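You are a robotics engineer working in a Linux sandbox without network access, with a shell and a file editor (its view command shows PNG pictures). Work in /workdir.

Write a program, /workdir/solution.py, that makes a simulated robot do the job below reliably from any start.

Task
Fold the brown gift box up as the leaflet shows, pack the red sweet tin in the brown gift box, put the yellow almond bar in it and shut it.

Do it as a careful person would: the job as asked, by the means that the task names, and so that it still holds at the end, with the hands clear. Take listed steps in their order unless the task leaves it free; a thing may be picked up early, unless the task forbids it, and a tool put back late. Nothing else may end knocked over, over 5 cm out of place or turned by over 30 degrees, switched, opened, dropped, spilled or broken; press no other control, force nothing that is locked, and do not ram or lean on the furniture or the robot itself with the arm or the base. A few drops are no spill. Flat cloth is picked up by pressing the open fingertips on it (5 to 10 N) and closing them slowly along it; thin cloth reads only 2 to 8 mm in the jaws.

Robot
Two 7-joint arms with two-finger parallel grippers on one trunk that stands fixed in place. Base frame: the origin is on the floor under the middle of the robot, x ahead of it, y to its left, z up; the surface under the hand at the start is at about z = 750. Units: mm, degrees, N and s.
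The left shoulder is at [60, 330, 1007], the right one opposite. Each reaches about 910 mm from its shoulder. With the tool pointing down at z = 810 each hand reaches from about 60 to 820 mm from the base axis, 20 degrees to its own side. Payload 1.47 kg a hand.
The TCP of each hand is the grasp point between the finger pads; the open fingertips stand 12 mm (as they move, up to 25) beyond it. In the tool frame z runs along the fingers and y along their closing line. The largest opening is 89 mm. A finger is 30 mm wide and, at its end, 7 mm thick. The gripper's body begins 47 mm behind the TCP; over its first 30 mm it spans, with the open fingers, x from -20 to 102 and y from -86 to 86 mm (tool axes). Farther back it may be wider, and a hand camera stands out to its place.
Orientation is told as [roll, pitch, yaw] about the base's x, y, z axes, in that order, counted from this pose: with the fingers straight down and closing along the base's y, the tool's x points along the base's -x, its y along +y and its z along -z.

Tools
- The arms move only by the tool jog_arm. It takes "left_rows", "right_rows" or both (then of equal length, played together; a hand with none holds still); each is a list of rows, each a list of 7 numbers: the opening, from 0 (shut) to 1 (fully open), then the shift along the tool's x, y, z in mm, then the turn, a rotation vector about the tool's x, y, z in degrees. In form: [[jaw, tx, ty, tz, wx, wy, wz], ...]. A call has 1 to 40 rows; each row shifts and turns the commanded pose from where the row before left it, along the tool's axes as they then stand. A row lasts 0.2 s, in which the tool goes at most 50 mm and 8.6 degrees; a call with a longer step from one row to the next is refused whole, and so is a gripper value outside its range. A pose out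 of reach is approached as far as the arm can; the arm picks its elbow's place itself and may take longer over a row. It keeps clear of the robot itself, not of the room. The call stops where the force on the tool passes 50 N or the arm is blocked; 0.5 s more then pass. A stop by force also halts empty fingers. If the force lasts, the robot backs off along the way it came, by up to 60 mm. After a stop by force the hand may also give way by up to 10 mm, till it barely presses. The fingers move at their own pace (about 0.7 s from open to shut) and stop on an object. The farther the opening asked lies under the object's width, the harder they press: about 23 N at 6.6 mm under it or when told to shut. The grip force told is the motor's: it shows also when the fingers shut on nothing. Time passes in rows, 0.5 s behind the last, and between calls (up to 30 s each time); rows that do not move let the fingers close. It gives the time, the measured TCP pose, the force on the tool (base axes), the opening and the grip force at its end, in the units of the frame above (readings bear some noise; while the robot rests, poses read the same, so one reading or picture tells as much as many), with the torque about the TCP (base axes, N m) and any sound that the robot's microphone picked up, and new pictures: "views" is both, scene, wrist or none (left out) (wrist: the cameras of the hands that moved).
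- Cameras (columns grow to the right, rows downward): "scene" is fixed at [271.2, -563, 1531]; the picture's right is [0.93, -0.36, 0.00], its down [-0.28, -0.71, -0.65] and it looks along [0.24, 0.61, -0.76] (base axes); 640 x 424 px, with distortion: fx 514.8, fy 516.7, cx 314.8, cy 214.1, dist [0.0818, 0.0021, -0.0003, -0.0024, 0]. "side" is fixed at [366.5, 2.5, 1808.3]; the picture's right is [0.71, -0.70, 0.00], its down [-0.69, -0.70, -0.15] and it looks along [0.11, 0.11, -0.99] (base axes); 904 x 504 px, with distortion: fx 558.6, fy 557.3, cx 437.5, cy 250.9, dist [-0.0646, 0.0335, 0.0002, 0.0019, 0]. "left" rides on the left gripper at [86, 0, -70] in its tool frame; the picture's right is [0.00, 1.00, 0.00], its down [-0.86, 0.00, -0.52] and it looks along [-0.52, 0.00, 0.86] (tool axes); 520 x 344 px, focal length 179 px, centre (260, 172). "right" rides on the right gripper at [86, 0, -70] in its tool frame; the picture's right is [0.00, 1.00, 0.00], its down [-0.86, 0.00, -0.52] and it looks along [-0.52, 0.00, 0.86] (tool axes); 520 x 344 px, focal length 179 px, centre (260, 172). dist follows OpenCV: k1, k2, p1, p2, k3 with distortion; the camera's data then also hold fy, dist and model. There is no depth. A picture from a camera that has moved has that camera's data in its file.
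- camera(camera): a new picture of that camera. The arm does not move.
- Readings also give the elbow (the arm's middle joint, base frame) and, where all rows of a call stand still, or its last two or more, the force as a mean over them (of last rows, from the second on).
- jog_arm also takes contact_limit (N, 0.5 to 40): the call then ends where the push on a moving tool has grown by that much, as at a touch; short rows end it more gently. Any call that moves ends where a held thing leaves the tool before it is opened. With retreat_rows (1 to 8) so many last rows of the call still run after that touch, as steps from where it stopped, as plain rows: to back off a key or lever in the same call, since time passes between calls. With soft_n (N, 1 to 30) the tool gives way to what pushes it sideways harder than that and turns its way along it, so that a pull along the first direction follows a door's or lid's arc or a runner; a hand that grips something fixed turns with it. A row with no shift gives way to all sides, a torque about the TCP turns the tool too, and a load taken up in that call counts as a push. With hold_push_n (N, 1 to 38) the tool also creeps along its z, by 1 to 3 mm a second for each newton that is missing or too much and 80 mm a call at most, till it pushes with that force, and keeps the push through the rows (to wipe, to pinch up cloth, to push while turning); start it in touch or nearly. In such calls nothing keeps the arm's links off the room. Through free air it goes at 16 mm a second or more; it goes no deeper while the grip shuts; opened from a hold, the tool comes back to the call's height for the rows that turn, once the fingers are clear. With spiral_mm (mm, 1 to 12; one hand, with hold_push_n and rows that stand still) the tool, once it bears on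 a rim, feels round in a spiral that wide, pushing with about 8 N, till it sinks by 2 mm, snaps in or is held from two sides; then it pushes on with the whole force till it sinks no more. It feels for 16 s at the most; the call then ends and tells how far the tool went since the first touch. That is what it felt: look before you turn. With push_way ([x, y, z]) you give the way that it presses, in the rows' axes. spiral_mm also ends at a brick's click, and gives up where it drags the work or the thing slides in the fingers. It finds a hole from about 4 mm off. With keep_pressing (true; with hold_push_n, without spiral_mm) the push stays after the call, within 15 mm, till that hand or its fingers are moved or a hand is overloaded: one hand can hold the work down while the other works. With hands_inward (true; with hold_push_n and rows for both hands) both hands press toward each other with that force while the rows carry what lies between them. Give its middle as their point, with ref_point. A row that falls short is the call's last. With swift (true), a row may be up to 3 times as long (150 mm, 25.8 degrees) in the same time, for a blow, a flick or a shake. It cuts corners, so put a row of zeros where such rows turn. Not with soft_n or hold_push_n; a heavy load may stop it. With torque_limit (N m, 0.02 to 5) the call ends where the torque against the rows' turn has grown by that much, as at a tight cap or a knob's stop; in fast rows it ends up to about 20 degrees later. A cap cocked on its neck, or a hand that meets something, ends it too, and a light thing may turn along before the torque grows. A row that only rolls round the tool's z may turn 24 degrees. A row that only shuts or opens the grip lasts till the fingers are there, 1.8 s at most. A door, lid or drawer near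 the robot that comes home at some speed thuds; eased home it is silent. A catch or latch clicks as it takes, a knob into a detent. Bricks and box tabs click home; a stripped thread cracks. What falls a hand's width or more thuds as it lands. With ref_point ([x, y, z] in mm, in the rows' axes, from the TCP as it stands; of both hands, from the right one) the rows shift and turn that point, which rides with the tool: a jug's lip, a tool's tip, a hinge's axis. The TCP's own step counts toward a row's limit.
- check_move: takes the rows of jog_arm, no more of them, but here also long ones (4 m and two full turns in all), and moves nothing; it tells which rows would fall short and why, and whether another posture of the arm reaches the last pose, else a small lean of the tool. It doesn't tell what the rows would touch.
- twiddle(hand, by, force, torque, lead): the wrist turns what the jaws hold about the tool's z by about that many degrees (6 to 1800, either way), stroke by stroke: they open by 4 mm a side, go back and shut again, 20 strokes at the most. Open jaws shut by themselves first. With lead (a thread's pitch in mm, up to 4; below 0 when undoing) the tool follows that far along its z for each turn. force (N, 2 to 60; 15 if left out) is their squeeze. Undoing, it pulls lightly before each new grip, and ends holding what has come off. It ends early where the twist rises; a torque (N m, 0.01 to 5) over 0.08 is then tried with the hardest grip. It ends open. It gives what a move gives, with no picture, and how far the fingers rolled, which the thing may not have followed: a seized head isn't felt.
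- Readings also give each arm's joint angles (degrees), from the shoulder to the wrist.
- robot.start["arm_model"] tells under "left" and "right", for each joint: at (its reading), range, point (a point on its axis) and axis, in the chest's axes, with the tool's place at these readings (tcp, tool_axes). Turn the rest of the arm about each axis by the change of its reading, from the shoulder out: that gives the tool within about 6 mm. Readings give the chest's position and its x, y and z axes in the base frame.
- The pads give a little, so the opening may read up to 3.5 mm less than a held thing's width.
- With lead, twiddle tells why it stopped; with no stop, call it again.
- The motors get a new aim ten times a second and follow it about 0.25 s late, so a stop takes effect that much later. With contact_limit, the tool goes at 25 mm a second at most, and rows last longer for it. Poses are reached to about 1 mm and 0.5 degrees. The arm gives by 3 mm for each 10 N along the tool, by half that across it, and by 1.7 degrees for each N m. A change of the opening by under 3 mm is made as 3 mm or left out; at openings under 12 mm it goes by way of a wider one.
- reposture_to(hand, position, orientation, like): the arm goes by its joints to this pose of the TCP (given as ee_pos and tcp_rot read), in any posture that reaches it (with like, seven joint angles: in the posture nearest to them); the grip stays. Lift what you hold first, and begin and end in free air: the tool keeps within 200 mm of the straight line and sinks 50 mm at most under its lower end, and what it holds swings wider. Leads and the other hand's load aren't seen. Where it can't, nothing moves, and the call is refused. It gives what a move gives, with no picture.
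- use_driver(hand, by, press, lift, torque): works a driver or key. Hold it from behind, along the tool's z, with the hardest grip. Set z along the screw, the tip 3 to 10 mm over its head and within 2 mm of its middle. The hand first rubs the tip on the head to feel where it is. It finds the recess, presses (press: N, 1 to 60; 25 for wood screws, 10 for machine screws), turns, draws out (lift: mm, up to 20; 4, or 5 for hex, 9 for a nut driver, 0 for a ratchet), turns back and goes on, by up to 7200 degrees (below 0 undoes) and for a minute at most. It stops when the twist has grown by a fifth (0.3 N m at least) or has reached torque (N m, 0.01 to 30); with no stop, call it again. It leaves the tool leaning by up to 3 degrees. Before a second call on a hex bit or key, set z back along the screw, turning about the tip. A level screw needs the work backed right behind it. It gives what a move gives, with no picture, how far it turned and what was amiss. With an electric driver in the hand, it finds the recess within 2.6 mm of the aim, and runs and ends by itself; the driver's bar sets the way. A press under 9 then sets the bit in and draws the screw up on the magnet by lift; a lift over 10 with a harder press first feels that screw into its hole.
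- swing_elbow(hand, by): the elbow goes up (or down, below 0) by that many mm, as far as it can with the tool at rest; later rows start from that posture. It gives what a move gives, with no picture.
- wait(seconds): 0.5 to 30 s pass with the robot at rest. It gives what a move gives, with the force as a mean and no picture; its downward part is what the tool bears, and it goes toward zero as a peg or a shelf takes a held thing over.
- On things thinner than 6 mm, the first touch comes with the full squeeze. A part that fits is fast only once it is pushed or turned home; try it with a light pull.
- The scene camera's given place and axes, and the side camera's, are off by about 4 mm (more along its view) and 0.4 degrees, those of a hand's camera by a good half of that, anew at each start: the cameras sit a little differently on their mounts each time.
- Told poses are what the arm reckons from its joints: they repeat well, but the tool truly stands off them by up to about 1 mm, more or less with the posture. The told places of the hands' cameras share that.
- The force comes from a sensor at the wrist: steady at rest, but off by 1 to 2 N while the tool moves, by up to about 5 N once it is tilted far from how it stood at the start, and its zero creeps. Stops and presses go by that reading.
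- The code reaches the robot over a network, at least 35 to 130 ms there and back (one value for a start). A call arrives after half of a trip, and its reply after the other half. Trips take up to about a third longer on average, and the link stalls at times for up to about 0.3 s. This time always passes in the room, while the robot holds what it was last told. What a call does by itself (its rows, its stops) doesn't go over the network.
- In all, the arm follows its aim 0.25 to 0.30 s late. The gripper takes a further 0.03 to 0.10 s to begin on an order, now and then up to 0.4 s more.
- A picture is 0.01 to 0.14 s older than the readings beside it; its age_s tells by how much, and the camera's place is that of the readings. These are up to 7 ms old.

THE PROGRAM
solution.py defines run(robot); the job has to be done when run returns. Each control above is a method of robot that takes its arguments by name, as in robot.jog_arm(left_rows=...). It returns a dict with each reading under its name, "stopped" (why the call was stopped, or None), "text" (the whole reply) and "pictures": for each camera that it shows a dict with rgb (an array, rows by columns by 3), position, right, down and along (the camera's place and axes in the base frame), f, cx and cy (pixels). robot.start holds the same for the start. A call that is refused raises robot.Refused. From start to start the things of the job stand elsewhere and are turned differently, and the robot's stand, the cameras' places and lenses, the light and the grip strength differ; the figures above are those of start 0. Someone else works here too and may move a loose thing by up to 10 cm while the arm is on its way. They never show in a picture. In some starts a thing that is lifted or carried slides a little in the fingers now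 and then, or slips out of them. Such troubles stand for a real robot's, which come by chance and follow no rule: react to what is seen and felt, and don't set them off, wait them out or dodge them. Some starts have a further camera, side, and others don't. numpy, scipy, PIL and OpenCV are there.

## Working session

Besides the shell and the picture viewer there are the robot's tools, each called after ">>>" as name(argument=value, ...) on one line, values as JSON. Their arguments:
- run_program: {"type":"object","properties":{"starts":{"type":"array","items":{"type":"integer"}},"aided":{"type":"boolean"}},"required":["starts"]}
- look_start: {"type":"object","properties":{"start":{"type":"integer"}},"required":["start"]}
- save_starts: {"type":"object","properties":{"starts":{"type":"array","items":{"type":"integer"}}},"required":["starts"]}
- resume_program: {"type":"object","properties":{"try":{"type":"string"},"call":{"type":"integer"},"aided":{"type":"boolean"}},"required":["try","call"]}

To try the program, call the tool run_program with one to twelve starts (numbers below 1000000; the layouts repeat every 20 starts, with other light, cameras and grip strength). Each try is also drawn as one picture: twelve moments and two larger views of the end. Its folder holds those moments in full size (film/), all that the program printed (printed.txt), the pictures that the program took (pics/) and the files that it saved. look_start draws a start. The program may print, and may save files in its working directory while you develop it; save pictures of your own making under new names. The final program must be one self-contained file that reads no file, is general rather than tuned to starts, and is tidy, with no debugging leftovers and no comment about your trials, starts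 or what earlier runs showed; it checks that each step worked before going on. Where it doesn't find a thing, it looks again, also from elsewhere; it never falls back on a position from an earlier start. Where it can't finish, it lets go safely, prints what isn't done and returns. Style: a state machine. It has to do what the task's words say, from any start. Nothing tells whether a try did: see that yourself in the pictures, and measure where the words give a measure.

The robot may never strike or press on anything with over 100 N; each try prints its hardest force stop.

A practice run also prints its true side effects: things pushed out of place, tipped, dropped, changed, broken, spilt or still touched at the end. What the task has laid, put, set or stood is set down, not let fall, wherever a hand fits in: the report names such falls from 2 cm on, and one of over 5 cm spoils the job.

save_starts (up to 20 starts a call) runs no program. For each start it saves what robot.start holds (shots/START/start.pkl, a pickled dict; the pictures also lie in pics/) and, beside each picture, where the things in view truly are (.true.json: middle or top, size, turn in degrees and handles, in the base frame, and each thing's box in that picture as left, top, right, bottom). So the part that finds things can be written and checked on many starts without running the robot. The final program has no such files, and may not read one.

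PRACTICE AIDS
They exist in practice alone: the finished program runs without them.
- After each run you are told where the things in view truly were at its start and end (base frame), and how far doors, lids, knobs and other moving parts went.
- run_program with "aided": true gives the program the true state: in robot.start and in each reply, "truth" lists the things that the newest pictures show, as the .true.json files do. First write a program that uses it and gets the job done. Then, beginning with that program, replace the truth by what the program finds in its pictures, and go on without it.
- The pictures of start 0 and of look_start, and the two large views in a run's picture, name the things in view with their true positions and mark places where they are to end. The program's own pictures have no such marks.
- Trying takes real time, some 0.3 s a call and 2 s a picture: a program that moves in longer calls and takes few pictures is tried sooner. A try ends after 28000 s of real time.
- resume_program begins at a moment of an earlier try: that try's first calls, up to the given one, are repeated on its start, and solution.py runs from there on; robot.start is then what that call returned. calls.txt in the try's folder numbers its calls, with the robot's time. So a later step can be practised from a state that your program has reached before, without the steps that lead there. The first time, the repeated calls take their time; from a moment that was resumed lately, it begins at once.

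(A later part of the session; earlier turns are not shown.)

>>> run_program(starts=[1252,1273,1294,1315,1336,1357,1378,1399,1420,1441,1462,1483], aided=false)

```text
start 1252: the program ran to its end; ended at 379 s after 261 calls; force stops 0; side effects: none; picture: runs/046_start1252/film.png
truly, at the start (base frame, mm): brown gift box middle [478.0, -35.0, 751.0], turned -97.0 degrees; red sweet tin middle [501.0, 258.0, 760.0], turned -86.0 degrees; brown gift box inside top [482.0, -36.0, 753.0], turned -97.0 degrees; yellow almond bar middle [500.0, -360.0, 759.0], turned -90.0 degrees; brown gift box left inner wall middle [501.0, 163.0, 751.0], turned to 0.0 degrees (shut 90.0, open 0.0); brown gift box left front ear middle [398.0, 99.0, 751.0], turned to -0.0 degrees (shut 90.0, open 0.0); brown gift box left wall top middle [497.0, 129.0, 751.0], turned to 0.0 degrees (shut 90.0, open 0.0); brown gift box left outer wall middle [493.0, 94.0, 751.0], turned to 0.0 degrees (shut 90.0, open 0.0); brown gift box left back ear middle [586.0, 77.0, 751.0], turned to 0.0 degrees (shut 90.0, open 0.0); brown gift box right front ear middle [370.0, -147.0, 751.0], turned to -0.0 degrees (shut 90.0, open 0.0); brown gift box front wall middle [383.0, -24.0, 751.0], turned to 0.0 degrees (shut 90.0, open 0.0); brown gift box right wall top middle [458.0, -199.0, 751.0], turned to 0.0 degrees (shut 90.0, open 0.0); brown gift box right outer wall middle [462.0, -164.0, 751.0], turned to 0.0 degrees (shut 90.0, open 0.0); brown gift box right inner wall middle [454.0, -233.0, 751.0], turned to 0.0 degrees (shut 90.0, open 0.0); brown gift box back wall middle [573.0, -46.0, 751.0], turned to -0.0 degrees (shut 90.0, open 0.0); brown gift box right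 back ear middle [557.0, -169.0, 751.0], turned to 0.0 degrees (shut 90.0, open 0.0)
truly, at the end (base frame, mm): brown gift box middle [450.0, -37.0, 751.0], turned -93.0 degrees; brown gift box left wall top middle [455.0, 58.0, 814.0], turned to 93.3 degrees (shut 90.0, open 0.0); brown gift box right wall top middle [445.0, -132.0, 814.0], turned to 91.3 degrees (shut 90.0, open 0.0); brown gift box left outer wall middle [456.0, 62.0, 783.0], turned to 89.6 degrees (shut 90.0, open 0.0); brown gift box right outer wall middle [445.0, -135.0, 783.0], turned to 89.6 degrees (shut 90.0, open 0.0); brown gift box left inner wall middle [455.0, 54.0, 783.0], turned to 86.0 degrees (shut 90.0, open 0.0); brown gift box right inner wall middle [445.0, -128.0, 783.0], turned to 88.1 degrees (shut 90.0, open 0.0); brown gift box left lid wing middle [455.0, 45.0, 789.0], turned to 103.1 degrees (shut 90.0, open 0.0); brown gift box right lid wing middle [446.0, -120.0, 789.0], turned to 99.8 degrees (shut 90.0, open 0.0); brown gift box lid middle [451.0, -37.0, 812.0], turned to 90.9 degrees (shut 90.0, open 0.0); brown gift box front wall middle [386.0, -33.0, 783.0], turned to 89.2 degrees (shut 90.0, open 0.0); brown gift box tuck flap middle [389.0, -33.0, 782.0], turned to 88.7 degrees (shut 90.0, open 0.0); brown gift box back wall middle [514.0, -40.0, 783.0], turned to 91.2 degrees (shut 90.0, open 0.0); lid middle [785.0, 225.0, 849.0], turned -75.0 degrees; carob jar middle [785.0, 225.0, 801.0], turned -75.0 degrees; small dish middle [785.0, -395.0, 763.0], turned -90.0 degrees
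truly, parts that move: brown gift box left inner wall turns from 90 (shut) to 0 (open) degrees: 0 at the start, 0 to 110 on the way, 86 at the end; brown gift box left front ear turns from 90 (shut) to 0 (open) degrees: -0 at the start, -17.3 to 166 on the way, 89.6 at the end; brown gift box left wall top turns from 90 (shut) to 0 (open) degrees: 0 at the start, 0 to 94 on the way, 93.3 at the end; brown gift box left outer wall turns from 90 (shut) to 0 (open) degrees: 0 at the start, 0 to 90.4 on the way, 89.6 at the end; brown gift box left back ear turns from 90 (shut) to 0 (open) degrees: 0 at the start, -78 to 156.5 on the way, 89.6 at the end; brown gift box right front ear turns from 90 (shut) to 0 (open) degrees: -0 at the start, -17.3 to 165.9 on the way, 89.6 at the end; brown gift box front wall turns from 90 (shut) to 0 (open) degrees: 0 at the start, 0 to 143.3 on the way, 89.2 at the end; brown gift box right wall top turns from 90 (shut) to 0 (open) degrees: 0 at the start, -0.3 to 99 on the way, 91.3 at the end
The box is folded, packed and shut.

start 1273: the program ran to its end; ended at 358 s after 258 calls; force stops 0; side effects: none; picture: runs/046_start1273/film.png
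truly, at the start (base frame, mm): brown gift box middle [469.0, 12.0, 751.0], turned -84.0 degrees; red sweet tin middle [488.0, 303.0, 760.0], turned -78.0 degrees; brown gift box inside top [473.0, 12.0, 753.0], turned -84.0 degrees; yellow almond bar middle [501.0, -310.0, 759.0], turned -82.0 degrees; brown gift box right wall top middle [485.0, -152.0, 751.0], turned to 0.0 degrees (shut 90.0, open 0.0); brown gift box right outer wall middle [482.0, -117.0, 751.0], turned to 0.0 degrees (shut 90.0, open 0.0); brown gift box right front ear middle [388.0, -120.0, 751.0], turned to -0.0 degrees (shut 90.0, open 0.0); brown gift box right inner wall middle [489.0, -186.0, 751.0], turned to 0.0 degrees (shut 90.0, open 0.0); brown gift box left inner wall middle [450.0, 210.0, 751.0], turned to 0.0 degrees (shut 90.0, open 0.0); brown gift box left wall top middle [453.0, 176.0, 751.0], turned to 0.0 degrees (shut 90.0, open 0.0); brown gift box left outer wall middle [456.0, 141.0, 751.0], turned to 0.0 degrees (shut 90.0, open 0.0); brown gift box left front ear middle [363.0, 126.0, 751.0], turned to -0.0 degrees (shut 90.0, open 0.0); brown gift box right back ear middle [575.0, -102.0, 751.0], turned to 0.0 degrees (shut 90.0, open 0.0); brown gift box front wall middle [374.0, 3.0, 751.0], turned to 0.0 degrees (shut 90.0, open 0.0); brown gift box left back ear middle [551.0, 144.0, 751.0], turned to 0.0 degrees (shut 90.0, open 0.0); brown gift box back wall middle [564.0, 22.0, 751.0], turned to -0.0 degrees (shut 90.0, open 0.0)
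truly, at the end (base frame, mm): brown gift box middle [447.0, 21.0, 751.0], turned -88.0 degrees; brown gift box left wall top middle [444.0, 117.0, 815.0], turned to 89.8 degrees (shut 90.0, open 0.0); brown gift box right wall top middle [450.0, -74.0, 815.0], turned to 88.6 degrees (shut 90.0, open 0.0); brown gift box left outer wall middle [444.0, 120.0, 783.0], turned to 89.6 degrees (shut 90.0, open 0.0); brown gift box right outer wall middle [451.0, -77.0, 783.0], turned to 89.6 degrees (shut 90.0, open 0.0); brown gift box left inner wall middle [445.0, 113.0, 784.0], turned to 89.6 degrees (shut 90.0, open 0.0); brown gift box right inner wall middle [450.0, -70.0, 784.0], turned to 90.8 degrees (shut 90.0, open 0.0); brown gift box left lid wing middle [445.0, 104.0, 789.0], turned to 99.7 degrees (shut 90.0, open 0.0); brown gift box right lid wing middle [450.0, -60.0, 789.0], turned to 103.1 degrees (shut 90.0, open 0.0); brown gift box lid middle [448.0, 21.0, 812.0], turned to 91.0 degrees (shut 90.0, open 0.0); brown gift box front wall middle [383.0, 19.0, 783.0], turned to 89.2 degrees (shut 90.0, open 0.0); brown gift box tuck flap middle [386.0, 19.0, 782.0], turned to 88.6 degrees (shut 90.0, open 0.0); brown gift box back wall middle [511.0, 23.0, 783.0], turned to 91.2 degrees (shut 90.0, open 0.0); lid middle [785.0, 275.0, 849.0], turned -75.0 degrees; carob jar middle [785.0, 275.0, 801.0], turned -75.0 degrees; small dish middle [785.0, -345.0, 763.0], turned -90.0 degrees
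truly, parts that move: brown gift box right wall top turns from 90 (shut) to 0 (open) degrees: 0 at the start, 0 to 89 on the way, 88.6 at the end; brown gift box right outer wall turns from 90 (shut) to 0 (open) degrees: 0 at the start, 0 to 90.4 on the way, 89.6 at the end; brown gift box right front ear turns from 90 (shut) to 0 (open) degrees: -0 at the start, -16.5 to 168 on the way, 89.6 at the end; brown gift box right inner wall turns from 90 (shut) to 0 (open) degrees: 0 at the start, 0 to 108.5 on the way, 90.8 at the end; brown gift box left inner wall turns from 90 (shut) to 0 (open) degrees: 0 at the start, 0 to 110.1 on the way, 89.6 at the end; brown gift box left wall top turns from 90 (shut) to 0 (open) degrees: 0 at the start, -0.3 to 99.2 on the way, 89.8 at the end; brown gift box left outer wall turns from 90 (shut) to 0 (open) degrees: 0 at the start, 0 to 90.4 on the way, 89.6 at the end; brown gift box left front ear turns from 90 (shut) to 0 (open) degrees: -0 at the start, -16.5 to 164.8 on the way, 89.6 at the end
The box is folded, packed and shut.

start 1294: the program ran to its end; ended at 361 s after 257 calls; force stops 0; side effects: none; picture: runs/046_start1294/film.png
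truly, at the start (base frame, mm): brown gift box middle [521.0, 21.0, 751.0], turned -108.0 degrees; red sweet tin middle [551.0, 302.0, 760.0], turned -100.0 degrees; brown gift box inside top [525.0, 20.0, 753.0], turned -108.0 degrees; yellow almond bar middle [537.0, -306.0, 759.0], turned -95.0 degrees; brown gift box right wall top middle [469.0, -135.0, 751.0], turned to 0.0 degrees (shut 90.0, open 0.0); brown gift box right inner wall middle [459.0, -168.0, 751.0], turned to 0.0 degrees (shut 90.0, open 0.0); brown gift box right outer wall middle [480.0, -102.0, 751.0], turned to 0.0 degrees (shut 90.0, open 0.0); brown gift box right front ear middle [393.0, -67.0, 751.0], turned to -0.0 degrees (shut 90.0, open 0.0); brown gift box right back ear middle [572.0, -126.0, 751.0], turned to 0.0 degrees (shut 90.0, open 0.0); brown gift box front wall middle [430.0, 51.0, 751.0], turned to 0.0 degrees (shut 90.0, open 0.0); brown gift box back wall middle [612.0, -9.0, 751.0], turned to -0.0 degrees (shut 90.0, open 0.0); brown gift box right lid wing middle [667.0, -143.0, 751.0], turned to 0.0 degrees (shut 90.0, open 0.0); brown gift box left front ear middle [470.0, 168.0, 751.0], turned to -0.0 degrees (shut 90.0, open 0.0); brown gift box lid middle [701.0, -38.0, 751.0], turned to -0.0 degrees (shut 90.0, open 0.0); brown gift box left outer wall middle [562.0, 145.0, 751.0], turned to 0.0 degrees (shut 90.0, open 0.0); brown gift box left wall top middle [572.0, 178.0, 751.0], turned to 0.0 degrees (shut 90.0, open 0.0)
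truly, at the end (base frame, mm): brown gift box middle [468.0, 34.0, 751.0], turned -90.0 degrees; brown gift box right wall top middle [469.0, -61.0, 814.0], turned to 91.2 degrees (shut 90.0, open 0.0); brown gift box left wall top middle [468.0, 130.0, 814.0], turned to 90.7 degrees (shut 90.0, open 0.0); brown gift box right outer wall middle [469.0, -64.0, 783.0], turned to 89.6 degrees (shut 90.0, open 0.0); brown gift box left outer wall middle [468.0, 133.0, 783.0], turned to 89.6 degrees (shut 90.0, open 0.0); brown gift box right inner wall middle [469.0, -57.0, 783.0], turned to 88.2 degrees (shut 90.0, open 0.0); brown gift box left inner wall middle [468.0, 126.0, 783.0], turned to 88.6 degrees (shut 90.0, open 0.0); brown gift box left lid wing middle [468.0, 117.0, 789.0], turned to 99.7 degrees (shut 90.0, open 0.0); brown gift box right lid wing middle [468.0, -47.0, 789.0], turned to 103.1 degrees (shut 90.0, open 0.0); brown gift box lid middle [469.0, 34.0, 812.0], turned to 90.9 degrees (shut 90.0, open 0.0); brown gift box front wall middle [404.0, 34.0, 783.0], turned to 89.2 degrees (shut 90.0, open 0.0); brown gift box tuck flap middle [407.0, 34.0, 782.0], turned to 88.7 degrees (shut 90.0, open 0.0); brown gift box back wall middle [532.0, 35.0, 783.0], turned to 91.2 degrees (shut 90.0, open 0.0); lid middle [835.0, 275.0, 849.0], turned -75.0 degrees; carob jar middle [835.0, 275.0, 801.0], turned -75.0 degrees; small dish middle [835.0, -345.0, 763.0], turned -90.0 degrees
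truly, parts that move: brown gift box right wall top turns from 90 (shut) to 0 (open) degrees: 0 at the start, 0 to 98.7 on the way, 91.2 at the end; brown gift box right inner wall turns from 90 (shut) to 0 (open) degrees: 0 at the start, 0 to 108 on the way, 88.2 at the end; brown gift box right outer wall turns from 90 (shut) to 0 (open) degrees: 0 at the start, 0 to 90.4 on the way, 89.6 at the end; brown gift box right front ear turns from 90 (shut) to 0 (open) degrees: -0 at the start, -15.7 to 167.5 on the way, 89.6 at the end; brown gift box right back ear turns from 90 (shut) to 0 (open) degrees: 0 at the start, -78.3 to 153.6 on the way, 89.6 at the end; brown gift box front wall turns from 90 (shut) to 0 (open) degrees: 0 at the start, 0 to 142.5 on the way, 89.2 at the end; brown gift box back wall turns from 90 (shut) to 0 (open) degrees: -0 at the start, -0 to 162.5 on the way, 91.2 at the end; brown gift box right lid wing turns from 90 (shut) to 0 (open) degrees: 0 at the start, 0 to 172 on the way, 103.1 at the end
The box is folded, packed and shut.

start 1315: the program ran to its end; ended at 401 s after 262 calls; force stops 0; side effects: none; picture: runs/046_start1315/film.png
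truly, at the start (base frame, mm): brown gift box middle [563.0, -23.0, 751.0], turned -60.0 degrees; red sweet tin middle [607.0, 266.0, 760.0], turned -86.0 degrees; brown gift box inside top [567.0, -21.0, 753.0], turned -60.0 degrees; yellow almond bar middle [600.0, -362.0, 759.0], turned -86.0 degrees
truly, at the end (base frame, mm): brown gift box middle [496.0, -21.0, 751.0], turned -87.0 degrees; brown gift box right wall top middle [500.0, -116.0, 814.0], turned to 91.1 degrees (shut 90.0, open 0.0); brown gift box left wall top middle [491.0, 74.0, 815.0], turned to 89.6 degrees (shut 90.0, open 0.0); brown gift box right outer wall middle [500.0, -120.0, 783.0], turned to 89.6 degrees (shut 90.0, open 0.0); brown gift box left outer wall middle [491.0, 77.0, 783.0], turned to 89.6 degrees (shut 90.0, open 0.0); brown gift box right inner wall middle [500.0, -112.0, 783.0], turned to 88.3 degrees (shut 90.0, open 0.0); brown gift box left inner wall middle [491.0, 70.0, 784.0], turned to 89.8 degrees (shut 90.0, open 0.0); brown gift box right lid wing middle [500.0, -104.0, 789.0], turned to 99.9 degrees (shut 90.0, open 0.0); brown gift box left lid wing middle [492.0, 61.0, 789.0], turned to 101.7 degrees (shut 90.0, open 0.0); brown gift box lid middle [496.0, -21.0, 812.0], turned to 91.0 degrees (shut 90.0, open 0.0); brown gift box front wall middle [431.0, -24.0, 783.0], turned to 89.2 degrees (shut 90.0, open 0.0); brown gift box tuck flap middle [434.0, -24.0, 782.0], turned to 88.6 degrees (shut 90.0, open 0.0); brown gift box back wall middle [559.0, -18.0, 783.0], turned to 91.2 degrees (shut 90.0, open 0.0); lid middle [885.0, 225.0, 849.0], turned -75.0 degrees
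truly, parts that move: brown gift box left inner wall turns from 90 (shut) to 0 (open) degrees: 0 at the start, 0 to 109 on the way, 89.8 at the end; brown gift box left wall top turns from 90 (shut) to 0 (open) degrees: 0 at the start, 0 to 97.2 on the way, 89.6 at the end; brown gift box left outer wall turns from 90 (shut) to 0 (open) degrees: 0 at the start, 0 to 90.4 on the way, 89.6 at the end; brown gift box left front ear turns from 90 (shut) to 0 (open) degrees: -0 at the start, -24.9 to 166.3 on the way, 89.6 at the end; brown gift box left back ear turns from 90 (shut) to 0 (open) degrees: 0 at the start, -78.6 to 155.8 on the way, 89.5 at the end; brown gift box left lid wing turns from 90 (shut) to 0 (open) degrees: 0 at the start, 0 to 172 on the way, 101.7 at the end; brown gift box front wall turns from 90 (shut) to 0 (open) degrees: 0 at the start, 0 to 145.8 on the way, 89.2 at the end; brown gift box right front ear turns from 90 (shut) to 0 (open) degrees: -0 at the start, -24.9 to 164.8 on the way, 89.6 at the end
The box is folded, packed and shut.

start 1336: the program ran to its end; ended at 363 s after 258 calls; force stops 0; side effects: none; picture: runs/046_start1336/film.png
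truly, at the start (base frame, mm): brown gift box middle [577.0, 106.0, 751.0], turned -77.0 degrees; red sweet tin middle [584.0, 407.0, 760.0], turned -83.0 degrees; brown gift box inside top [581.0, 107.0, 753.0], turned -77.0 degrees; yellow almond bar middle [599.0, -213.0, 759.0], turned -90.0 degrees; brown gift box left inner wall middle [532.0, 300.0, 751.0], turned to 0.0 degrees (shut 90.0, open 0.0); brown gift box left wall top middle [540.0, 267.0, 751.0], turned to 0.0 degrees (shut 90.0, open 0.0); brown gift box left front ear middle [457.0, 205.0, 751.0], turned to -0.0 degrees (shut 90.0, open 0.0); brown gift box left outer wall middle [548.0, 233.0, 751.0], turned to 0.0 degrees (shut 90.0, open 0.0); brown gift box left back ear middle [641.0, 248.0, 751.0], turned to 0.0 degrees (shut 90.0, open 0.0); brown gift box front wall middle [484.0, 85.0, 751.0], turned to 0.0 degrees (shut 90.0, open 0.0); brown gift box back wall middle [670.0, 128.0, 751.0], turned to -0.0 degrees (shut 90.0, open 0.0); brown gift box left lid wing middle [738.0, 257.0, 751.0], turned to 0.0 degrees (shut 90.0, open 0.0); brown gift box right front ear middle [513.0, -36.0, 751.0], turned to -0.0 degrees (shut 90.0, open 0.0); brown gift box lid middle [762.0, 149.0, 751.0], turned to -0.0 degrees (shut 90.0, open 0.0); brown gift box right outer wall middle [606.0, -21.0, 751.0], turned to 0.0 degrees (shut 90.0, open 0.0); brown gift box right wall top middle [614.0, -55.0, 751.0], turned to 0.0 degrees (shut 90.0, open 0.0)
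truly, at the end (base frame, mm): brown gift box left wall top middle [501.0, 211.0, 814.0], turned to 90.9 degrees (shut 90.0, open 0.0); brown gift box right wall top middle [497.0, 20.0, 814.0], turned to 90.8 degrees (shut 90.0, open 0.0); brown gift box left outer wall middle [502.0, 214.0, 783.0], turned to 89.6 degrees (shut 90.0, open 0.0); brown gift box right outer wall middle [497.0, 17.0, 783.0], turned to 89.6 degrees (shut 90.0, open 0.0); brown gift box left inner wall middle [501.0, 207.0, 783.0], turned to 88.4 degrees (shut 90.0, open 0.0); brown gift box left lid wing middle [501.0, 199.0, 789.0], turned to 99.7 degrees (shut 90.0, open 0.0); brown gift box right inner wall middle [497.0, 24.0, 783.0], turned to 88.5 degrees (shut 90.0, open 0.0); brown gift box right lid wing middle [497.0, 34.0, 789.0], turned to 103.1 degrees (shut 90.0, open 0.0); brown gift box lid middle [500.0, 115.0, 812.0], turned to 90.9 degrees (shut 90.0, open 0.0); brown gift box front wall middle [435.0, 117.0, 783.0], turned to 89.2 degrees (shut 90.0, open 0.0); brown gift box tuck flap middle [438.0, 117.0, 782.0], turned to 88.7 degrees (shut 90.0, open 0.0); brown gift box back wall middle [563.0, 114.0, 783.0], turned to 91.2 degrees (shut 90.0, open 0.0); lid middle [885.0, 375.0, 849.0], turned -75.0 degrees; carob jar middle [885.0, 375.0, 801.0], turned -75.0 degrees
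truly, parts that move: brown gift box left inner wall turns from 90 (shut) to 0 (open) degrees: 0 at the start, 0 to 108.9 on the way, 88.4 at the end; brown gift box left wall top turns from 90 (shut) to 0 (open) degrees: 0 at the start, -0.3 to 99.3 on the way, 90.9 at the end; brown gift box left front ear turns from 90 (shut) to 0 (open) degrees: -0 at the start, -25.1 to 162.4 on the way, 89.6 at the end; brown gift box left outer wall turns from 90 (shut) to 0 (open) degrees: 0 at the start, 0 to 90.4 on the way, 89.6 at the end; brown gift box left back ear turns from 90 (shut) to 0 (open) degrees: 0 at the start, -77.7 to 158 on the way, 89.6 at the end; brown gift box front wall turns from 90 (shut) to 0 (open) degrees: 0 at the start, 0 to 145.9 on the way, 89.2 at the end; brown gift box back wall turns from 90 (shut) to 0 (open) degrees: -0 at the start, -0 to 162.3 on the way, 91.2 at the end; brown gift box left lid wing turns from 90 (shut) to 0 (open) degrees: 0 at the start, 0 to 172 on the way, 99.7 at the end
The box is folded, packed and shut.

start 1357: the program ran to its end; ended at 379 s after 260 calls; force stops 0; side effects: none; picture: runs/046_start1357/film.png
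truly, at the start (base frame, mm): brown gift box middle [563.0, 0.0, 751.0], turned -90.0 degrees; red sweet tin middle [594.0, 304.0, 760.0], turned -86.0 degrees; brown gift box inside top [567.0, 0.0, 753.0], turned -90.0 degrees; yellow almond bar middle [602.0, -311.0, 759.0], turned -85.0 degrees; brown gift box right front ear middle [469.0, -124.0, 751.0], turned to -0.0 degrees (shut 90.0, open 0.0); brown gift box right inner wall middle [563.0, -199.0, 751.0], turned to 0.0 degrees (shut 90.0, open 0.0); brown gift box right wall top middle [563.0, -165.0, 751.0], turned to 0.0 degrees (shut 90.0, open 0.0); brown gift box right outer wall middle [563.0, -130.0, 751.0], turned to 0.0 degrees (shut 90.0, open 0.0); brown gift box front wall middle [468.0, 0.0, 751.0], turned to 0.0 degrees (shut 90.0, open 0.0); brown gift box right back ear middle [657.0, -124.0, 751.0], turned to 0.0 degrees (shut 90.0, open 0.0); brown gift box back wall middle [659.0, 0.0, 751.0], turned to -0.0 degrees (shut 90.0, open 0.0); brown gift box left front ear middle [469.0, 124.0, 751.0], turned to -0.0 degrees (shut 90.0, open 0.0)
truly, at the end (base frame, mm): brown gift box middle [505.0, -7.0, 751.0], turned -89.0 degrees; brown gift box right wall top middle [507.0, -103.0, 814.0], turned to 91.3 degrees (shut 90.0, open 0.0); brown gift box left wall top middle [503.0, 88.0, 814.0], turned to 93.8 degrees (shut 90.0, open 0.0); brown gift box right outer wall middle [507.0, -106.0, 783.0], turned to 89.6 degrees (shut 90.0, open 0.0); brown gift box left outer wall middle [503.0, 91.0, 783.0], turned to 89.6 degrees (shut 90.0, open 0.0); brown gift box right inner wall middle [507.0, -99.0, 783.0], turned to 88.0 degrees (shut 90.0, open 0.0); brown gift box left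 inner wall middle [504.0, 84.0, 783.0], turned to 85.5 degrees (shut 90.0, open 0.0); brown gift box right lid wing middle [507.0, -90.0, 789.0], turned to 99.9 degrees (shut 90.0, open 0.0); brown gift box left lid wing middle [504.0, 75.0, 789.0], turned to 101.0 degrees (shut 90.0, open 0.0); brown gift box lid middle [506.0, -7.0, 812.0], turned to 91.0 degrees (shut 90.0, open 0.0); brown gift box front wall middle [441.0, -9.0, 783.0], turned to 89.2 degrees (shut 90.0, open 0.0); brown gift box tuck flap middle [444.0, -9.0, 782.0], turned to 88.6 degrees (shut 90.0, open 0.0); brown gift box back wall middle [569.0, -6.0, 783.0], turned to 91.2 degrees (shut 90.0, open 0.0); lid middle [885.0, 275.0, 849.0], turned -75.0 degrees; carob jar middle [885.0, 275.0, 801.0], turned -75.0 degrees; small dish middle [885.0, -345.0, 763.0], turned -90.0 degrees
truly, parts that move: brown gift box right front ear turns from 90 (shut) to 0 (open) degrees: -0 at the start, -13.8 to 166.1 on the way, 89.6 at the end; brown gift box right inner wall turns from 90 (shut) to 0 (open) degrees: 0 at the start, 0 to 108.6 on the way, 88 at the end; brown gift box right wall top turns from 90 (shut) to 0 (open) degrees: 0 at the start, -0.3 to 99 on the way, 91.3 at the end; brown gift box right outer wall turns from 90 (shut) to 0 (open) degrees: 0 at the start, 0 to 90.4 on the way, 89.6 at the end; brown gift box front wall turns from 90 (shut) to 0 (open) degrees: 0 at the start, 0 to 141.7 on the way, 89.2 at the end; brown gift box right back ear turns from 90 (shut) to 0 (open) degrees: 0 at the start, -78.4 to 154.7 on the way, 89.6 at the end; brown gift box back wall turns from 90 (shut) to 0 (open) degrees: -0 at the start, -0 to 162.5 on the way, 91.2 at the end; brown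 gift box left front ear turns from 90 (shut) to 0 (open) degrees: -0 at the start, -13.8 to 166.3 on the way, 89.6 at the end
The box is folded, packed and shut.

start 1378: the program ran to its end; ended at 352 s after 256 calls; force stops 0; side effects: none; picture: runs/046_start1378/film.png
truly, at the start (base frame, mm): brown gift box middle [520.0, 6.0, 751.0], turned -101.0 degrees; red sweet tin middle [544.0, 311.0, 760.0], turned -77.0 degrees; brown gift box inside top [524.0, 5.0, 753.0], turned -101.0 degrees; yellow almond bar middle [550.0, -310.0, 759.0], turned -90.0 degrees; brown gift box right inner wall middle [482.0, -190.0, 751.0], turned to 0.0 degrees (shut 90.0, open 0.0); brown gift box right wall top middle [488.0, -156.0, 751.0], turned to 0.0 degrees (shut 90.0, open 0.0); brown gift box right front ear middle [404.0, -97.0, 751.0], turned to -0.0 degrees (shut 90.0, open 0.0); brown gift box right outer wall middle [495.0, -122.0, 751.0], turned to 0.0 degrees (shut 90.0, open 0.0); brown gift box left front ear middle [452.0, 145.0, 751.0], turned to -0.0 degrees (shut 90.0, open 0.0); brown gift box front wall middle [427.0, 24.0, 751.0], turned to 0.0 degrees (shut 90.0, open 0.0); brown gift box right back ear middle [589.0, -134.0, 751.0], turned to 0.0 degrees (shut 90.0, open 0.0); brown gift box left outer wall middle [546.0, 133.0, 751.0], turned to 0.0 degrees (shut 90.0, open 0.0); brown gift box left wall top middle [553.0, 167.0, 751.0], turned to 0.0 degrees (shut 90.0, open 0.0); brown gift box left inner wall middle [559.0, 201.0, 751.0], turned to 0.0 degrees (shut 90.0, open 0.0); brown gift box back wall middle [614.0, -13.0, 751.0], turned to -0.0 degrees (shut 90.0, open 0.0); brown gift box right lid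 wing middle [686.0, -140.0, 751.0], turned to 0.0 degrees (shut 90.0, open 0.0)
truly, at the end (base frame, mm): brown gift box middle [469.0, 21.0, 751.0], turned -92.0 degrees; brown gift box left wall top middle [472.0, 116.0, 815.0], turned to 89.4 degrees (shut 90.0, open 0.0); brown gift box right wall top middle [466.0, -74.0, 815.0], turned to 88.7 degrees (shut 90.0, open 0.0); brown gift box left outer wall middle [472.0, 119.0, 783.0], turned to 89.6 degrees (shut 90.0, open 0.0); brown gift box right outer wall middle [466.0, -78.0, 783.0], turned to 89.6 degrees (shut 90.0, open 0.0); brown gift box left inner wall middle [472.0, 112.0, 784.0], turned to 89.9 degrees (shut 90.0, open 0.0); brown gift box right inner wall middle [467.0, -71.0, 784.0], turned to 90.6 degrees (shut 90.0, open 0.0); brown gift box left lid wing middle [471.0, 104.0, 789.0], turned to 99.9 degrees (shut 90.0, open 0.0); brown gift box right lid wing middle [467.0, -61.0, 789.0], turned to 103.1 degrees (shut 90.0, open 0.0); brown gift box lid middle [469.0, 21.0, 812.0], turned to 90.9 degrees (shut 90.0, open 0.0); brown gift box front wall middle [405.0, 23.0, 783.0], turned to 89.2 degrees (shut 90.0, open 0.0); brown gift box tuck flap middle [408.0, 23.0, 782.0], turned to 88.7 degrees (shut 90.0, open 0.0); brown gift box back wall middle [532.0, 19.0, 783.0], turned to 91.2 degrees (shut 90.0, open 0.0); lid middle [835.0, 275.0, 849.0], turned -75.0 degrees; carob jar middle [835.0, 275.0, 801.0], turned -75.0 degrees
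truly, parts that move: brown gift box right inner wall turns from 90 (shut) to 0 (open) degrees: 0 at the start, 0 to 109.3 on the way, 90.6 at the end; brown gift box right wall top turns from 90 (shut) to 0 (open) degrees: 0 at the start, -0.1 to 88.7 on the way, 88.7 at the end; brown gift box right front ear turns from 90 (shut) to 0 (open) degrees: -0 at the start, -20.7 to 165.8 on the way, 89.6 at the end; brown gift box right outer wall turns from 90 (shut) to 0 (open) degrees: 0 at the start, 0 to 90.4 on the way, 89.6 at the end; brown gift box left front ear turns from 90 (shut) to 0 (open) degrees: -0 at the start, -20.7 to 165.5 on the way, 89.6 at the end; brown gift box front wall turns from 90 (shut) to 0 (open) degrees: 0 at the start, 0 to 144.3 on the way, 89.2 at the end; brown gift box right back ear turns from 90 (shut) to 0 (open) degrees: 0 at the start, -78.2 to 153.9 on the way, 89.6 at the end; brown gift box left outer wall turns from 90 (shut) to 0 (open) degrees: 0 at the start, 0 to 90.4 on the way, 89.6 at the end
The box is folded, packed and shut.

start 1399: the program ran to its end; ended at 402 s after 285 calls; force stops 0; side effects: none; picture: runs/046_start1399/film.png
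truly, at the start (base frame, mm): brown gift box middle [482.0, 25.0, 751.0], turned -101.0 degrees; red sweet tin middle [501.0, 312.0, 760.0], turned -116.0 degrees; brown gift box inside top [486.0, 24.0, 753.0], turned -101.0 degrees; yellow almond bar middle [497.0, -305.0, 759.0], turned -99.0 degrees; brown gift box left front ear middle [413.0, 164.0, 751.0], turned to -0.0 degrees (shut 90.0, open 0.0); brown gift box left wall top middle [514.0, 187.0, 751.0], turned to 0.0 degrees (shut 90.0, open 0.0); brown gift box left outer wall middle [507.0, 152.0, 751.0], turned to 0.0 degrees (shut 90.0, open 0.0); brown gift box left inner wall middle [520.0, 220.0, 751.0], turned to 0.0 degrees (shut 90.0, open 0.0); brown gift box front wall middle [388.0, 43.0, 751.0], turned to 0.0 degrees (shut 90.0, open 0.0); brown gift box left back ear middle [598.0, 128.0, 751.0], turned to 0.0 degrees (shut 90.0, open 0.0); brown gift box right front ear middle [365.0, -78.0, 751.0], turned to -0.0 degrees (shut 90.0, open 0.0); brown gift box right outer wall middle [457.0, -103.0, 751.0], turned to 0.0 degrees (shut 90.0, open 0.0); brown gift box right wall top middle [450.0, -137.0, 751.0], turned to 0.0 degrees (shut 90.0, open 0.0); brown gift box right inner wall middle [443.0, -171.0, 751.0], turned to 0.0 degrees (shut 90.0, open 0.0); brown gift box back wall middle [576.0, 6.0, 751.0], turned to -0.0 degrees (shut 90.0, open 0.0); brown gift box right back ear middle [550.0, -115.0, 751.0], turned to 0.0 degrees (shut 90.0, open 0.0)
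truly, at the end (base frame, mm): brown gift box middle [450.0, 36.0, 751.0], turned -90.0 degrees; brown gift box left wall top middle [450.0, 132.0, 815.0], turned to 90.2 degrees (shut 90.0, open 0.0); brown gift box right wall top middle [450.0, -59.0, 815.0], turned to 90.1 degrees (shut 90.0, open 0.0); brown gift box left outer wall middle [450.0, 135.0, 783.0], turned to 89.6 degrees (shut 90.0, open 0.0); brown gift box right outer wall middle [450.0, -62.0, 783.0], turned to 89.6 degrees (shut 90.0, open 0.0); brown gift box left inner wall middle [450.0, 128.0, 783.0], turned to 89.2 degrees (shut 90.0, open 0.0); brown gift box left lid wing middle [450.0, 119.0, 789.0], turned to 100.5 degrees (shut 90.0, open 0.0); brown gift box right inner wall middle [450.0, -55.0, 783.0], turned to 89.2 degrees (shut 90.0, open 0.0); brown gift box right lid wing middle [449.0, -45.0, 789.0], turned to 103.1 degrees (shut 90.0, open 0.0); brown gift box lid middle [450.0, 36.0, 812.0], turned to 90.9 degrees (shut 90.0, open 0.0); brown gift box front wall middle [386.0, 37.0, 783.0], turned to 89.2 degrees (shut 90.0, open 0.0); brown gift box tuck flap middle [389.0, 37.0, 782.0], turned to 88.7 degrees (shut 90.0, open 0.0); brown gift box back wall middle [513.0, 36.0, 783.0], turned to 91.2 degrees (shut 90.0, open 0.0); lid middle [785.0, 275.0, 849.0], turned -75.0 degrees; carob jar middle [785.0, 275.0, 801.0], turned -75.0 degrees; small dish middle [785.0, -345.0, 763.0], turned -90.0 degrees
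truly, parts that move: brown gift box left front ear turns from 90 (shut) to 0 (open) degrees: -0 at the start, -17.1 to 162.7 on the way, 89.6 at the end; brown gift box left wall top turns from 90 (shut) to 0 (open) degrees: 0 at the start, -0.3 to 99.3 on the way, 90.2 at the end; brown gift box left outer wall turns from 90 (shut) to 0 (open) degrees: 0 at the start, 0 to 90.4 on the way, 89.6 at the end; brown gift box left inner wall turns from 90 (shut) to 0 (open) degrees: 0 at the start, 0 to 108.8 on the way, 89.2 at the end; brown gift box front wall turns from 90 (shut) to 0 (open) degrees: 0 at the start, 0 to 142.9 on the way, 89.2 at the end; brown gift box left back ear turns from 90 (shut) to 0 (open) degrees: 0 at the start, -78.1 to 158.6 on the way, 89.6 at the end; brown gift box right front ear turns from 90 (shut) to 0 (open) degrees: -0 at the start, -17.1 to 164.2 on the way, 89.6 at the end; brown gift box right outer wall turns from 90 (shut) to 0 (open) degrees: 0 at the start, 0 to 90.4 on the way, 89.6 at the end
While trying to pack the tin and the bar: the bar is no longer where it was.
While trying to pack the tin and the bar: the bar is no longer where it was.
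While trying to pack the tin and the bar: the bar is no longer where it was.
The box is folded, packed and shut.

start 1420: the program ran to its end; ended at 367 s after 259 calls; force stops 1, the hardest at 50 N; side effects: none; picture: runs/046_start1420/film.png
truly, at the start (base frame, mm): brown gift box middle [467.0, 54.0, 751.0], turned -83.0 degrees; red sweet tin middle [487.0, 353.0, 760.0], turned -94.0 degrees; brown gift box inside top [471.0, 54.0, 753.0], turned -83.0 degrees; yellow almond bar middle [494.0, -253.0, 759.0], turned -91.0 degrees; brown gift box left front ear middle [358.0, 165.0, 751.0], turned to -0.0 degrees (shut 90.0, open 0.0); brown gift box left outer wall middle [451.0, 183.0, 751.0], turned to 0.0 degrees (shut 90.0, open 0.0); brown gift box left wall top middle [447.0, 217.0, 751.0], turned to 0.0 degrees (shut 90.0, open 0.0); brown gift box right front ear middle [388.0, -80.0, 751.0], turned to -0.0 degrees (shut 90.0, open 0.0); brown gift box front wall middle [372.0, 42.0, 751.0], turned to 0.0 degrees (shut 90.0, open 0.0); brown gift box left inner wall middle [442.0, 251.0, 751.0], turned to 0.0 degrees (shut 90.0, open 0.0); brown gift box right outer wall middle [482.0, -75.0, 751.0], turned to 0.0 degrees (shut 90.0, open 0.0); brown gift box right wall top middle [487.0, -110.0, 751.0], turned to 0.0 degrees (shut 90.0, open 0.0); brown gift box right inner wall middle [491.0, -144.0, 751.0], turned to 0.0 degrees (shut 90.0, open 0.0); brown gift box left back ear middle [545.0, 188.0, 751.0], turned to 0.0 degrees (shut 90.0, open 0.0); brown gift box right back ear middle [575.0, -57.0, 751.0], turned to 0.0 degrees (shut 90.0, open 0.0); brown gift box back wall middle [562.0, 65.0, 751.0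], turned to -0.0 degrees (shut 90.0, open 0.0)
truly, at the end (base frame, mm): brown gift box middle [451.0, 61.0, 751.0], turned -92.0 degrees; brown gift box left wall top middle [453.0, 156.0, 814.0], turned to 92.0 degrees (shut 90.0, open 0.0); brown gift box right wall top middle [448.0, -34.0, 815.0], turned to 89.8 degrees (shut 90.0, open 0.0); brown gift box left outer wall middle [453.0, 160.0, 783.0], turned to 89.6 degrees (shut 90.0, open 0.0); brown gift box right outer wall middle [448.0, -37.0, 783.0], turned to 89.6 degrees (shut 90.0, open 0.0); brown gift box left inner wall middle [453.0, 153.0, 783.0], turned to 87.4 degrees (shut 90.0, open 0.0); brown gift box left lid wing middle [453.0, 144.0, 789.0], turned to 99.7 degrees (shut 90.0, open 0.0); brown gift box right inner wall middle [448.0, -30.0, 784.0], turned to 89.6 degrees (shut 90.0, open 0.0); brown gift box right lid wing middle [448.0, -20.0, 789.0], turned to 103.0 degrees (shut 90.0, open 0.0); brown gift box lid middle [451.0, 61.0, 812.0], turned to 90.9 degrees (shut 90.0, open 0.0); brown gift box front wall middle [386.0, 63.0, 783.0], turned to 89.2 degrees (shut 90.0, open 0.0); brown gift box tuck flap middle [389.0, 63.0, 782.0], turned to 88.7 degrees (shut 90.0, open 0.0); brown gift box back wall middle [514.0, 60.0, 783.0], turned to 91.2 degrees (shut 90.0, open 0.0); lid middle [785.0, 325.0, 849.0], turned -75.0 degrees; carob jar middle [785.0, 325.0, 801.0], turned -75.0 degrees; small dish middle [785.0, -295.0, 763.0], turned -90.0 degrees
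truly, parts that move: brown gift box left front ear turns from 90 (shut) to 0 (open) degrees: -0 at the start, -14.2 to 166 on the way, 89.6 at the end; brown gift box left outer wall turns from 90 (shut) to 0 (open) degrees: 0 at the start, 0 to 90.4 on the way, 89.6 at the end; brown gift box left wall top turns from 90 (shut) to 0 (open) degrees: 0 at the start, -0.3 to 99.1 on the way, 92 at the end; brown gift box right front ear turns from 90 (shut) to 0 (open) degrees: -0 at the start, -14.2 to 164.7 on the way, 89.6 at the end; brown gift box front wall turns from 90 (shut) to 0 (open) degrees: 0 at the start, 0 to 141.8 on the way, 89.2 at the end; brown gift box left inner wall turns from 90 (shut) to 0 (open) degrees: 0 at the start, 0 to 109.4 on the way, 87.4 at the end; brown gift box right outer wall turns from 90 (shut) to 0 (open) degrees: 0 at the start, 0 to 90.4 on the way, 89.6 at the end; brown gift box right wall top turns from 90 (shut) to 0 (open) degrees: 0 at the start, 0 to 92.9 on the way, 89.8 at the end
The box is folded, packed and shut.

start 1441: the program ran to its end; ended at 387 s after 271 calls; force stops 0; side effects: none; picture: runs/046_start1441/film.png
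truly, at the start (base frame, mm): brown gift box middle [523.0, 21.0, 751.0], turned -94.0 degrees; red sweet tin middle [530.0, 304.0, 760.0], turned -87.0 degrees; brown gift box inside top [527.0, 20.0, 753.0], turned -94.0 degrees; yellow almond bar middle [550.0, -310.0, 759.0], turned -90.0 degrees; brown gift box right front ear middle [421.0, -97.0, 751.0], turned to -0.0 degrees (shut 90.0, open 0.0); brown gift box right wall top middle [513.0, -144.0, 751.0], turned to 0.0 degrees (shut 90.0, open 0.0); brown gift box right outer wall middle [515.0, -109.0, 751.0], turned to 0.0 degrees (shut 90.0, open 0.0); brown gift box right inner wall middle [511.0, -178.0, 751.0], turned to 0.0 degrees (shut 90.0, open 0.0); brown gift box left front ear middle [436.0, 150.0, 751.0], turned to -0.0 degrees (shut 90.0, open 0.0); brown gift box front wall middle [428.0, 26.0, 751.0], turned to 0.0 degrees (shut 90.0, open 0.0); brown gift box left outer wall middle [531.0, 150.0, 751.0], turned to 0.0 degrees (shut 90.0, open 0.0); brown gift box left wall top middle [533.0, 185.0, 751.0], turned to 0.0 degrees (shut 90.0, open 0.0); brown gift box left inner wall middle [535.0, 219.0, 751.0], turned to 0.0 degrees (shut 90.0, open 0.0); brown gift box right back ear middle [609.0, -109.0, 751.0], turned to 0.0 degrees (shut 90.0, open 0.0); brown gift box back wall middle [618.0, 15.0, 751.0], turned to -0.0 degrees (shut 90.0, open 0.0); brown gift box left back ear middle [624.0, 138.0, 751.0], turned to 0.0 degrees (shut 90.0, open 0.0)
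truly, at the end (base frame, mm): brown gift box middle [479.0, 20.0, 751.0], turned -88.0 degrees; brown gift box left wall top middle [476.0, 115.0, 815.0], turned to 89.2 degrees (shut 90.0, open 0.0); brown gift box right wall top middle [483.0, -75.0, 815.0], turned to 88.4 degrees (shut 90.0, open 0.0); brown gift box left outer wall middle [476.0, 118.0, 783.0], turned to 89.6 degrees (shut 90.0, open 0.0); brown gift box right outer wall middle [483.0, -79.0, 783.0], turned to 89.6 degrees (shut 90.0, open 0.0); brown gift box left inner wall middle [476.0, 111.0, 784.0], turned to 90.1 degrees (shut 90.0, open 0.0); brown gift box right inner wall middle [482.0, -72.0, 784.0], turned to 90.9 degrees (shut 90.0, open 0.0); brown gift box left lid wing middle [476.0, 103.0, 789.0], turned to 99.8 degrees (shut 90.0, open 0.0); brown gift box right lid wing middle [482.0, -62.0, 789.0], turned to 103.1 degrees (shut 90.0, open 0.0); brown gift box lid middle [479.0, 20.0, 812.0], turned to 90.9 degrees (shut 90.0, open 0.0); brown gift box front wall middle [415.0, 17.0, 783.0], turned to 89.2 degrees (shut 90.0, open 0.0); brown gift box tuck flap middle [418.0, 17.0, 782.0], turned to 88.7 degrees (shut 90.0, open 0.0); brown gift box back wall middle [542.0, 22.0, 783.0], turned to 91.2 degrees (shut 90.0, open 0.0); lid middle [835.0, 275.0, 849.0], turned -75.0 degrees; small dish middle [835.0, -345.0, 763.0], turned -90.0 degrees; carob jar middle [835.0, 275.0, 801.0], turned -75.0 degrees
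truly, parts that move: brown gift box right front ear turns from 90 (shut) to 0 (open) degrees: -0 at the start, -15.8 to 161.8 on the way, 89.6 at the end; brown gift box right wall top turns from 90 (shut) to 0 (open) degrees: 0 at the start, 0 to 89 on the way, 88.4 at the end; brown gift box right outer wall turns from 90 (shut) to 0 (open) degrees: 0 at the start, 0 to 90.4 on the way, 89.6 at the end; brown gift box right inner wall turns from 90 (shut) to 0 (open) degrees: 0 at the start, 0 to 110 on the way, 90.9 at the end; brown gift box left front ear turns from 90 (shut) to 0 (open) degrees: -0 at the start, -15.8 to 163.8 on the way, 89.6 at the end; brown gift box front wall turns from 90 (shut) to 0 (open) degrees: 0 at the start, 0 to 142.4 on the way, 89.2 at the end; brown gift box left outer wall turns from 90 (shut) to 0 (open) degrees: 0 at the start, 0 to 90.4 on the way, 89.6 at the end; brown gift box left wall top turns from 90 (shut) to 0 (open) degrees: 0 at the start, -0.3 to 99.4 on the way, 89.2 at the end
While trying to pack the tin and the bar: the bar is no longer where it was.
The box is folded, packed and shut.

start 1462: the program ran to its end; ended at 370 s after 256 calls; force stops 0; side effects: none; picture: runs/046_start1462/film.png
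truly, at the start (base frame, mm): brown gift box middle [531.0, -23.0, 751.0], turned -89.0 degrees; red sweet tin middle [528.0, 260.0, 760.0], turned -79.0 degrees; brown gift box inside top [535.0, -23.0, 753.0], turned -89.0 degrees; yellow almond bar middle [536.0, -359.0, 759.0], turned -93.0 degrees; brown gift box left front ear middle [436.0, 100.0, 751.0], turned to -0.0 degrees (shut 90.0, open 0.0); brown gift box left wall top middle [529.0, 142.0, 751.0], turned to 0.0 degrees (shut 90.0, open 0.0); brown gift box left inner wall middle [529.0, 176.0, 751.0], turned to 0.0 degrees (shut 90.0, open 0.0); brown gift box left outer wall middle [530.0, 107.0, 751.0], turned to 0.0 degrees (shut 90.0, open 0.0); brown gift box front wall middle [436.0, -24.0, 751.0], turned to 0.0 degrees (shut 90.0, open 0.0); brown gift box left back ear middle [624.0, 102.0, 751.0], turned to 0.0 degrees (shut 90.0, open 0.0); brown gift box right front ear middle [439.0, -148.0, 751.0], turned to -0.0 degrees (shut 90.0, open 0.0); brown gift box right inner wall middle [534.0, -222.0, 751.0], turned to 0.0 degrees (shut 90.0, open 0.0); brown gift box right wall top middle [533.0, -188.0, 751.0], turned to 0.0 degrees (shut 90.0, open 0.0); brown gift box right outer wall middle [533.0, -153.0, 751.0], turned to 0.0 degrees (shut 90.0, open 0.0); brown gift box back wall middle [627.0, -22.0, 751.0], turned to -0.0 degrees (shut 90.0, open 0.0); brown gift box left lid wing middle [721.0, 90.0, 751.0], turned to 0.0 degrees (shut 90.0, open 0.0)
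truly, at the end (base frame, mm): brown gift box middle [479.0, -29.0, 751.0], turned -92.0 degrees; brown gift box left wall top middle [481.0, 66.0, 814.0], turned to 93.8 degrees (shut 90.0, open 0.0); brown gift box right wall top middle [476.0, -124.0, 814.0], turned to 90.9 degrees (shut 90.0, open 0.0); brown gift box left outer wall middle [482.0, 69.0, 783.0], turned to 89.6 degrees (shut 90.0, open 0.0); brown gift box left inner wall middle [481.0, 62.0, 783.0], turned to 85.5 degrees (shut 90.0, open 0.0); brown gift box right outer wall middle [476.0, -128.0, 783.0], turned to 89.6 degrees (shut 90.0, open 0.0); brown gift box left lid wing middle [481.0, 52.0, 789.0], turned to 103.1 degrees (shut 90.0, open 0.0); brown gift box right inner wall middle [476.0, -121.0, 783.0], turned to 88.5 degrees (shut 90.0, open 0.0); brown gift box right lid wing middle [476.0, -112.0, 789.0], turned to 100.2 degrees (shut 90.0, open 0.0); brown gift box lid middle [479.0, -29.0, 812.0], turned to 90.9 degrees (shut 90.0, open 0.0); brown gift box front wall middle [414.0, -27.0, 783.0], turned to 89.2 degrees (shut 90.0, open 0.0); brown gift box tuck flap middle [417.0, -27.0, 782.0], turned to 88.7 degrees (shut 90.0, open 0.0); brown gift box back wall middle [542.0, -31.0, 783.0], turned to 91.2 degrees (shut 90.0, open 0.0); lid middle [835.0, 225.0, 849.0], turned -75.0 degrees; carob jar middle [835.0, 225.0, 801.0], turned -75.0 degrees; small dish middle [835.0, -395.0, 763.0], turned -90.0 degrees
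truly, parts that move: brown gift box left front ear turns from 90 (shut) to 0 (open) degrees: -0 at the start, -19 to 167.7 on the way, 89.6 at the end; brown gift box left wall top turns from 90 (shut) to 0 (open) degrees: 0 at the start, -0.1 to 98.9 on the way, 93.8 at the end; brown gift box left inner wall turns from 90 (shut) to 0 (open) degrees: 0 at the start, 0 to 109.4 on the way, 85.5 at the end; brown gift box left outer wall turns from 90 (shut) to 0 (open) degrees: 0 at the start, 0 to 90.4 on the way, 89.6 at the end; brown gift box front wall turns from 90 (shut) to 0 (open) degrees: 0 at the start, 0 to 143.8 on the way, 89.2 at the end; brown gift box left back ear turns from 90 (shut) to 0 (open) degrees: 0 at the start, -78.4 to 153.6 on the way, 89.6 at the end; brown gift box right front ear turns from 90 (shut) to 0 (open) degrees: -0 at the start, -19 to 163.7 on the way, 89.6 at the end; brown gift box right inner wall turns from 90 (shut) to 0 (open) degrees: 0 at the start, 0 to 108.8 on the way, 88.5 at the end
The box is folded, packed and shut.

start 1483: the program ran to its end; ended at 432 s after 316 calls; force stops 0; side effects: none; picture: runs/046_start1483/film.png
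truly, at the start (base frame, mm): brown gift box middle [572.0, -99.0, 751.0], turned -94.0 degrees; red sweet tin middle [595.0, 208.0, 760.0], turned -88.0 degrees; brown gift box inside top [576.0, -99.0, 753.0], turned -94.0 degrees; yellow almond bar middle [600.0, -410.0, 759.0], turned -90.0 degrees; brown gift box right front ear middle [470.0, -215.0, 751.0], turned to -0.0 degrees (shut 90.0, open 0.0); brown gift box left front ear middle [487.0, 31.0, 751.0], turned to -0.0 degrees (shut 90.0, open 0.0); brown gift box right inner wall middle [559.0, -297.0, 751.0], turned to 0.0 degrees (shut 90.0, open 0.0); brown gift box right wall top middle [561.0, -263.0, 751.0], turned to 0.0 degrees (shut 90.0, open 0.0); brown gift box right outer wall middle [564.0, -228.0, 751.0], turned to 0.0 degrees (shut 90.0, open 0.0); brown gift box front wall middle [477.0, -92.0, 751.0], turned to 0.0 degrees (shut 90.0, open 0.0); brown gift box left inner wall middle [586.0, 100.0, 751.0], turned to 0.0 degrees (shut 90.0, open 0.0); brown gift box left wall top middle [584.0, 66.0, 751.0], turned to 0.0 degrees (shut 90.0, open 0.0); brown gift box left outer wall middle [581.0, 31.0, 751.0], turned to 0.0 degrees (shut 90.0, open 0.0); brown gift box right back ear middle [658.0, -228.0, 751.0], turned to 0.0 degrees (shut 90.0, open 0.0)
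truly, at the end (base frame, mm): brown gift box right wall top middle [483.0, -193.0, 814.0], turned to 91.6 degrees (shut 90.0, open 0.0); brown gift box left wall top middle [487.0, -2.0, 814.0], turned to 90.8 degrees (shut 90.0, open 0.0); brown gift box right outer wall middle [483.0, -196.0, 783.0], turned to 89.6 degrees (shut 90.0, open 0.0); brown gift box left outer wall middle [487.0, 1.0, 783.0], turned to 89.6 degrees (shut 90.0, open 0.0); brown gift box right inner wall middle [483.0, -189.0, 783.0], turned to 87.7 degrees (shut 90.0, open 0.0); brown gift box left inner wall middle [487.0, -6.0, 783.0], turned to 88.6 degrees (shut 90.0, open 0.0); brown gift box right lid wing middle [483.0, -180.0, 789.0], turned to 99.7 degrees (shut 90.0, open 0.0); brown gift box left lid wing middle [487.0, -15.0, 789.0], turned to 102.2 degrees (shut 90.0, open 0.0); brown gift box lid middle [486.0, -97.0, 812.0], turned to 91.1 degrees (shut 90.0, open 0.0); brown gift box front wall middle [421.0, -96.0, 783.0], turned to 89.4 degrees (shut 90.0, open 0.0); brown gift box tuck flap middle [424.0, -96.0, 782.0], turned to 88.5 degrees (shut 90.0, open 0.0); brown gift box back wall middle [548.0, -99.0, 783.0], turned to 91.0 degrees (shut 90.0, open 0.0); lid middle [885.0, 175.0, 849.0], turned -75.0 degrees
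truly, parts that move: brown gift box right front ear turns from 90 (shut) to 0 (open) degrees: -0 at the start, -27.5 to 164.4 on the way, 89.6 at the end; brown gift box left front ear turns from 90 (shut) to 0 (open) degrees: -0 at the start, -27.5 to 167.7 on the way, 89.6 at the end; brown gift box right inner wall turns from 90 (shut) to 0 (open) degrees: 0 at the start, 0 to 110 on the way, 87.7 at the end; brown gift box right wall top turns from 90 (shut) to 0 (open) degrees: 0 at the start, -0.3 to 99 on the way, 91.6 at the end; brown gift box right outer wall turns from 90 (shut) to 0 (open) degrees: 0 at the start, 0 to 90.4 on the way, 89.6 at the end; brown gift box front wall turns from 90 (shut) to 0 (open) degrees: 0 at the start, 0 to 146.8 on the way, 89.4 at the end; brown gift box left inner wall turns from 90 (shut) to 0 (open) degrees: 0 at the start, 0 to 109.5 on the way, 88.6 at the end; brown gift box left wall top turns from 90 (shut) to 0 (open) degrees: 0 at the start, 0 to 98.9 on the way, 90.8 at the end
The box is folded, packed and shut.
```

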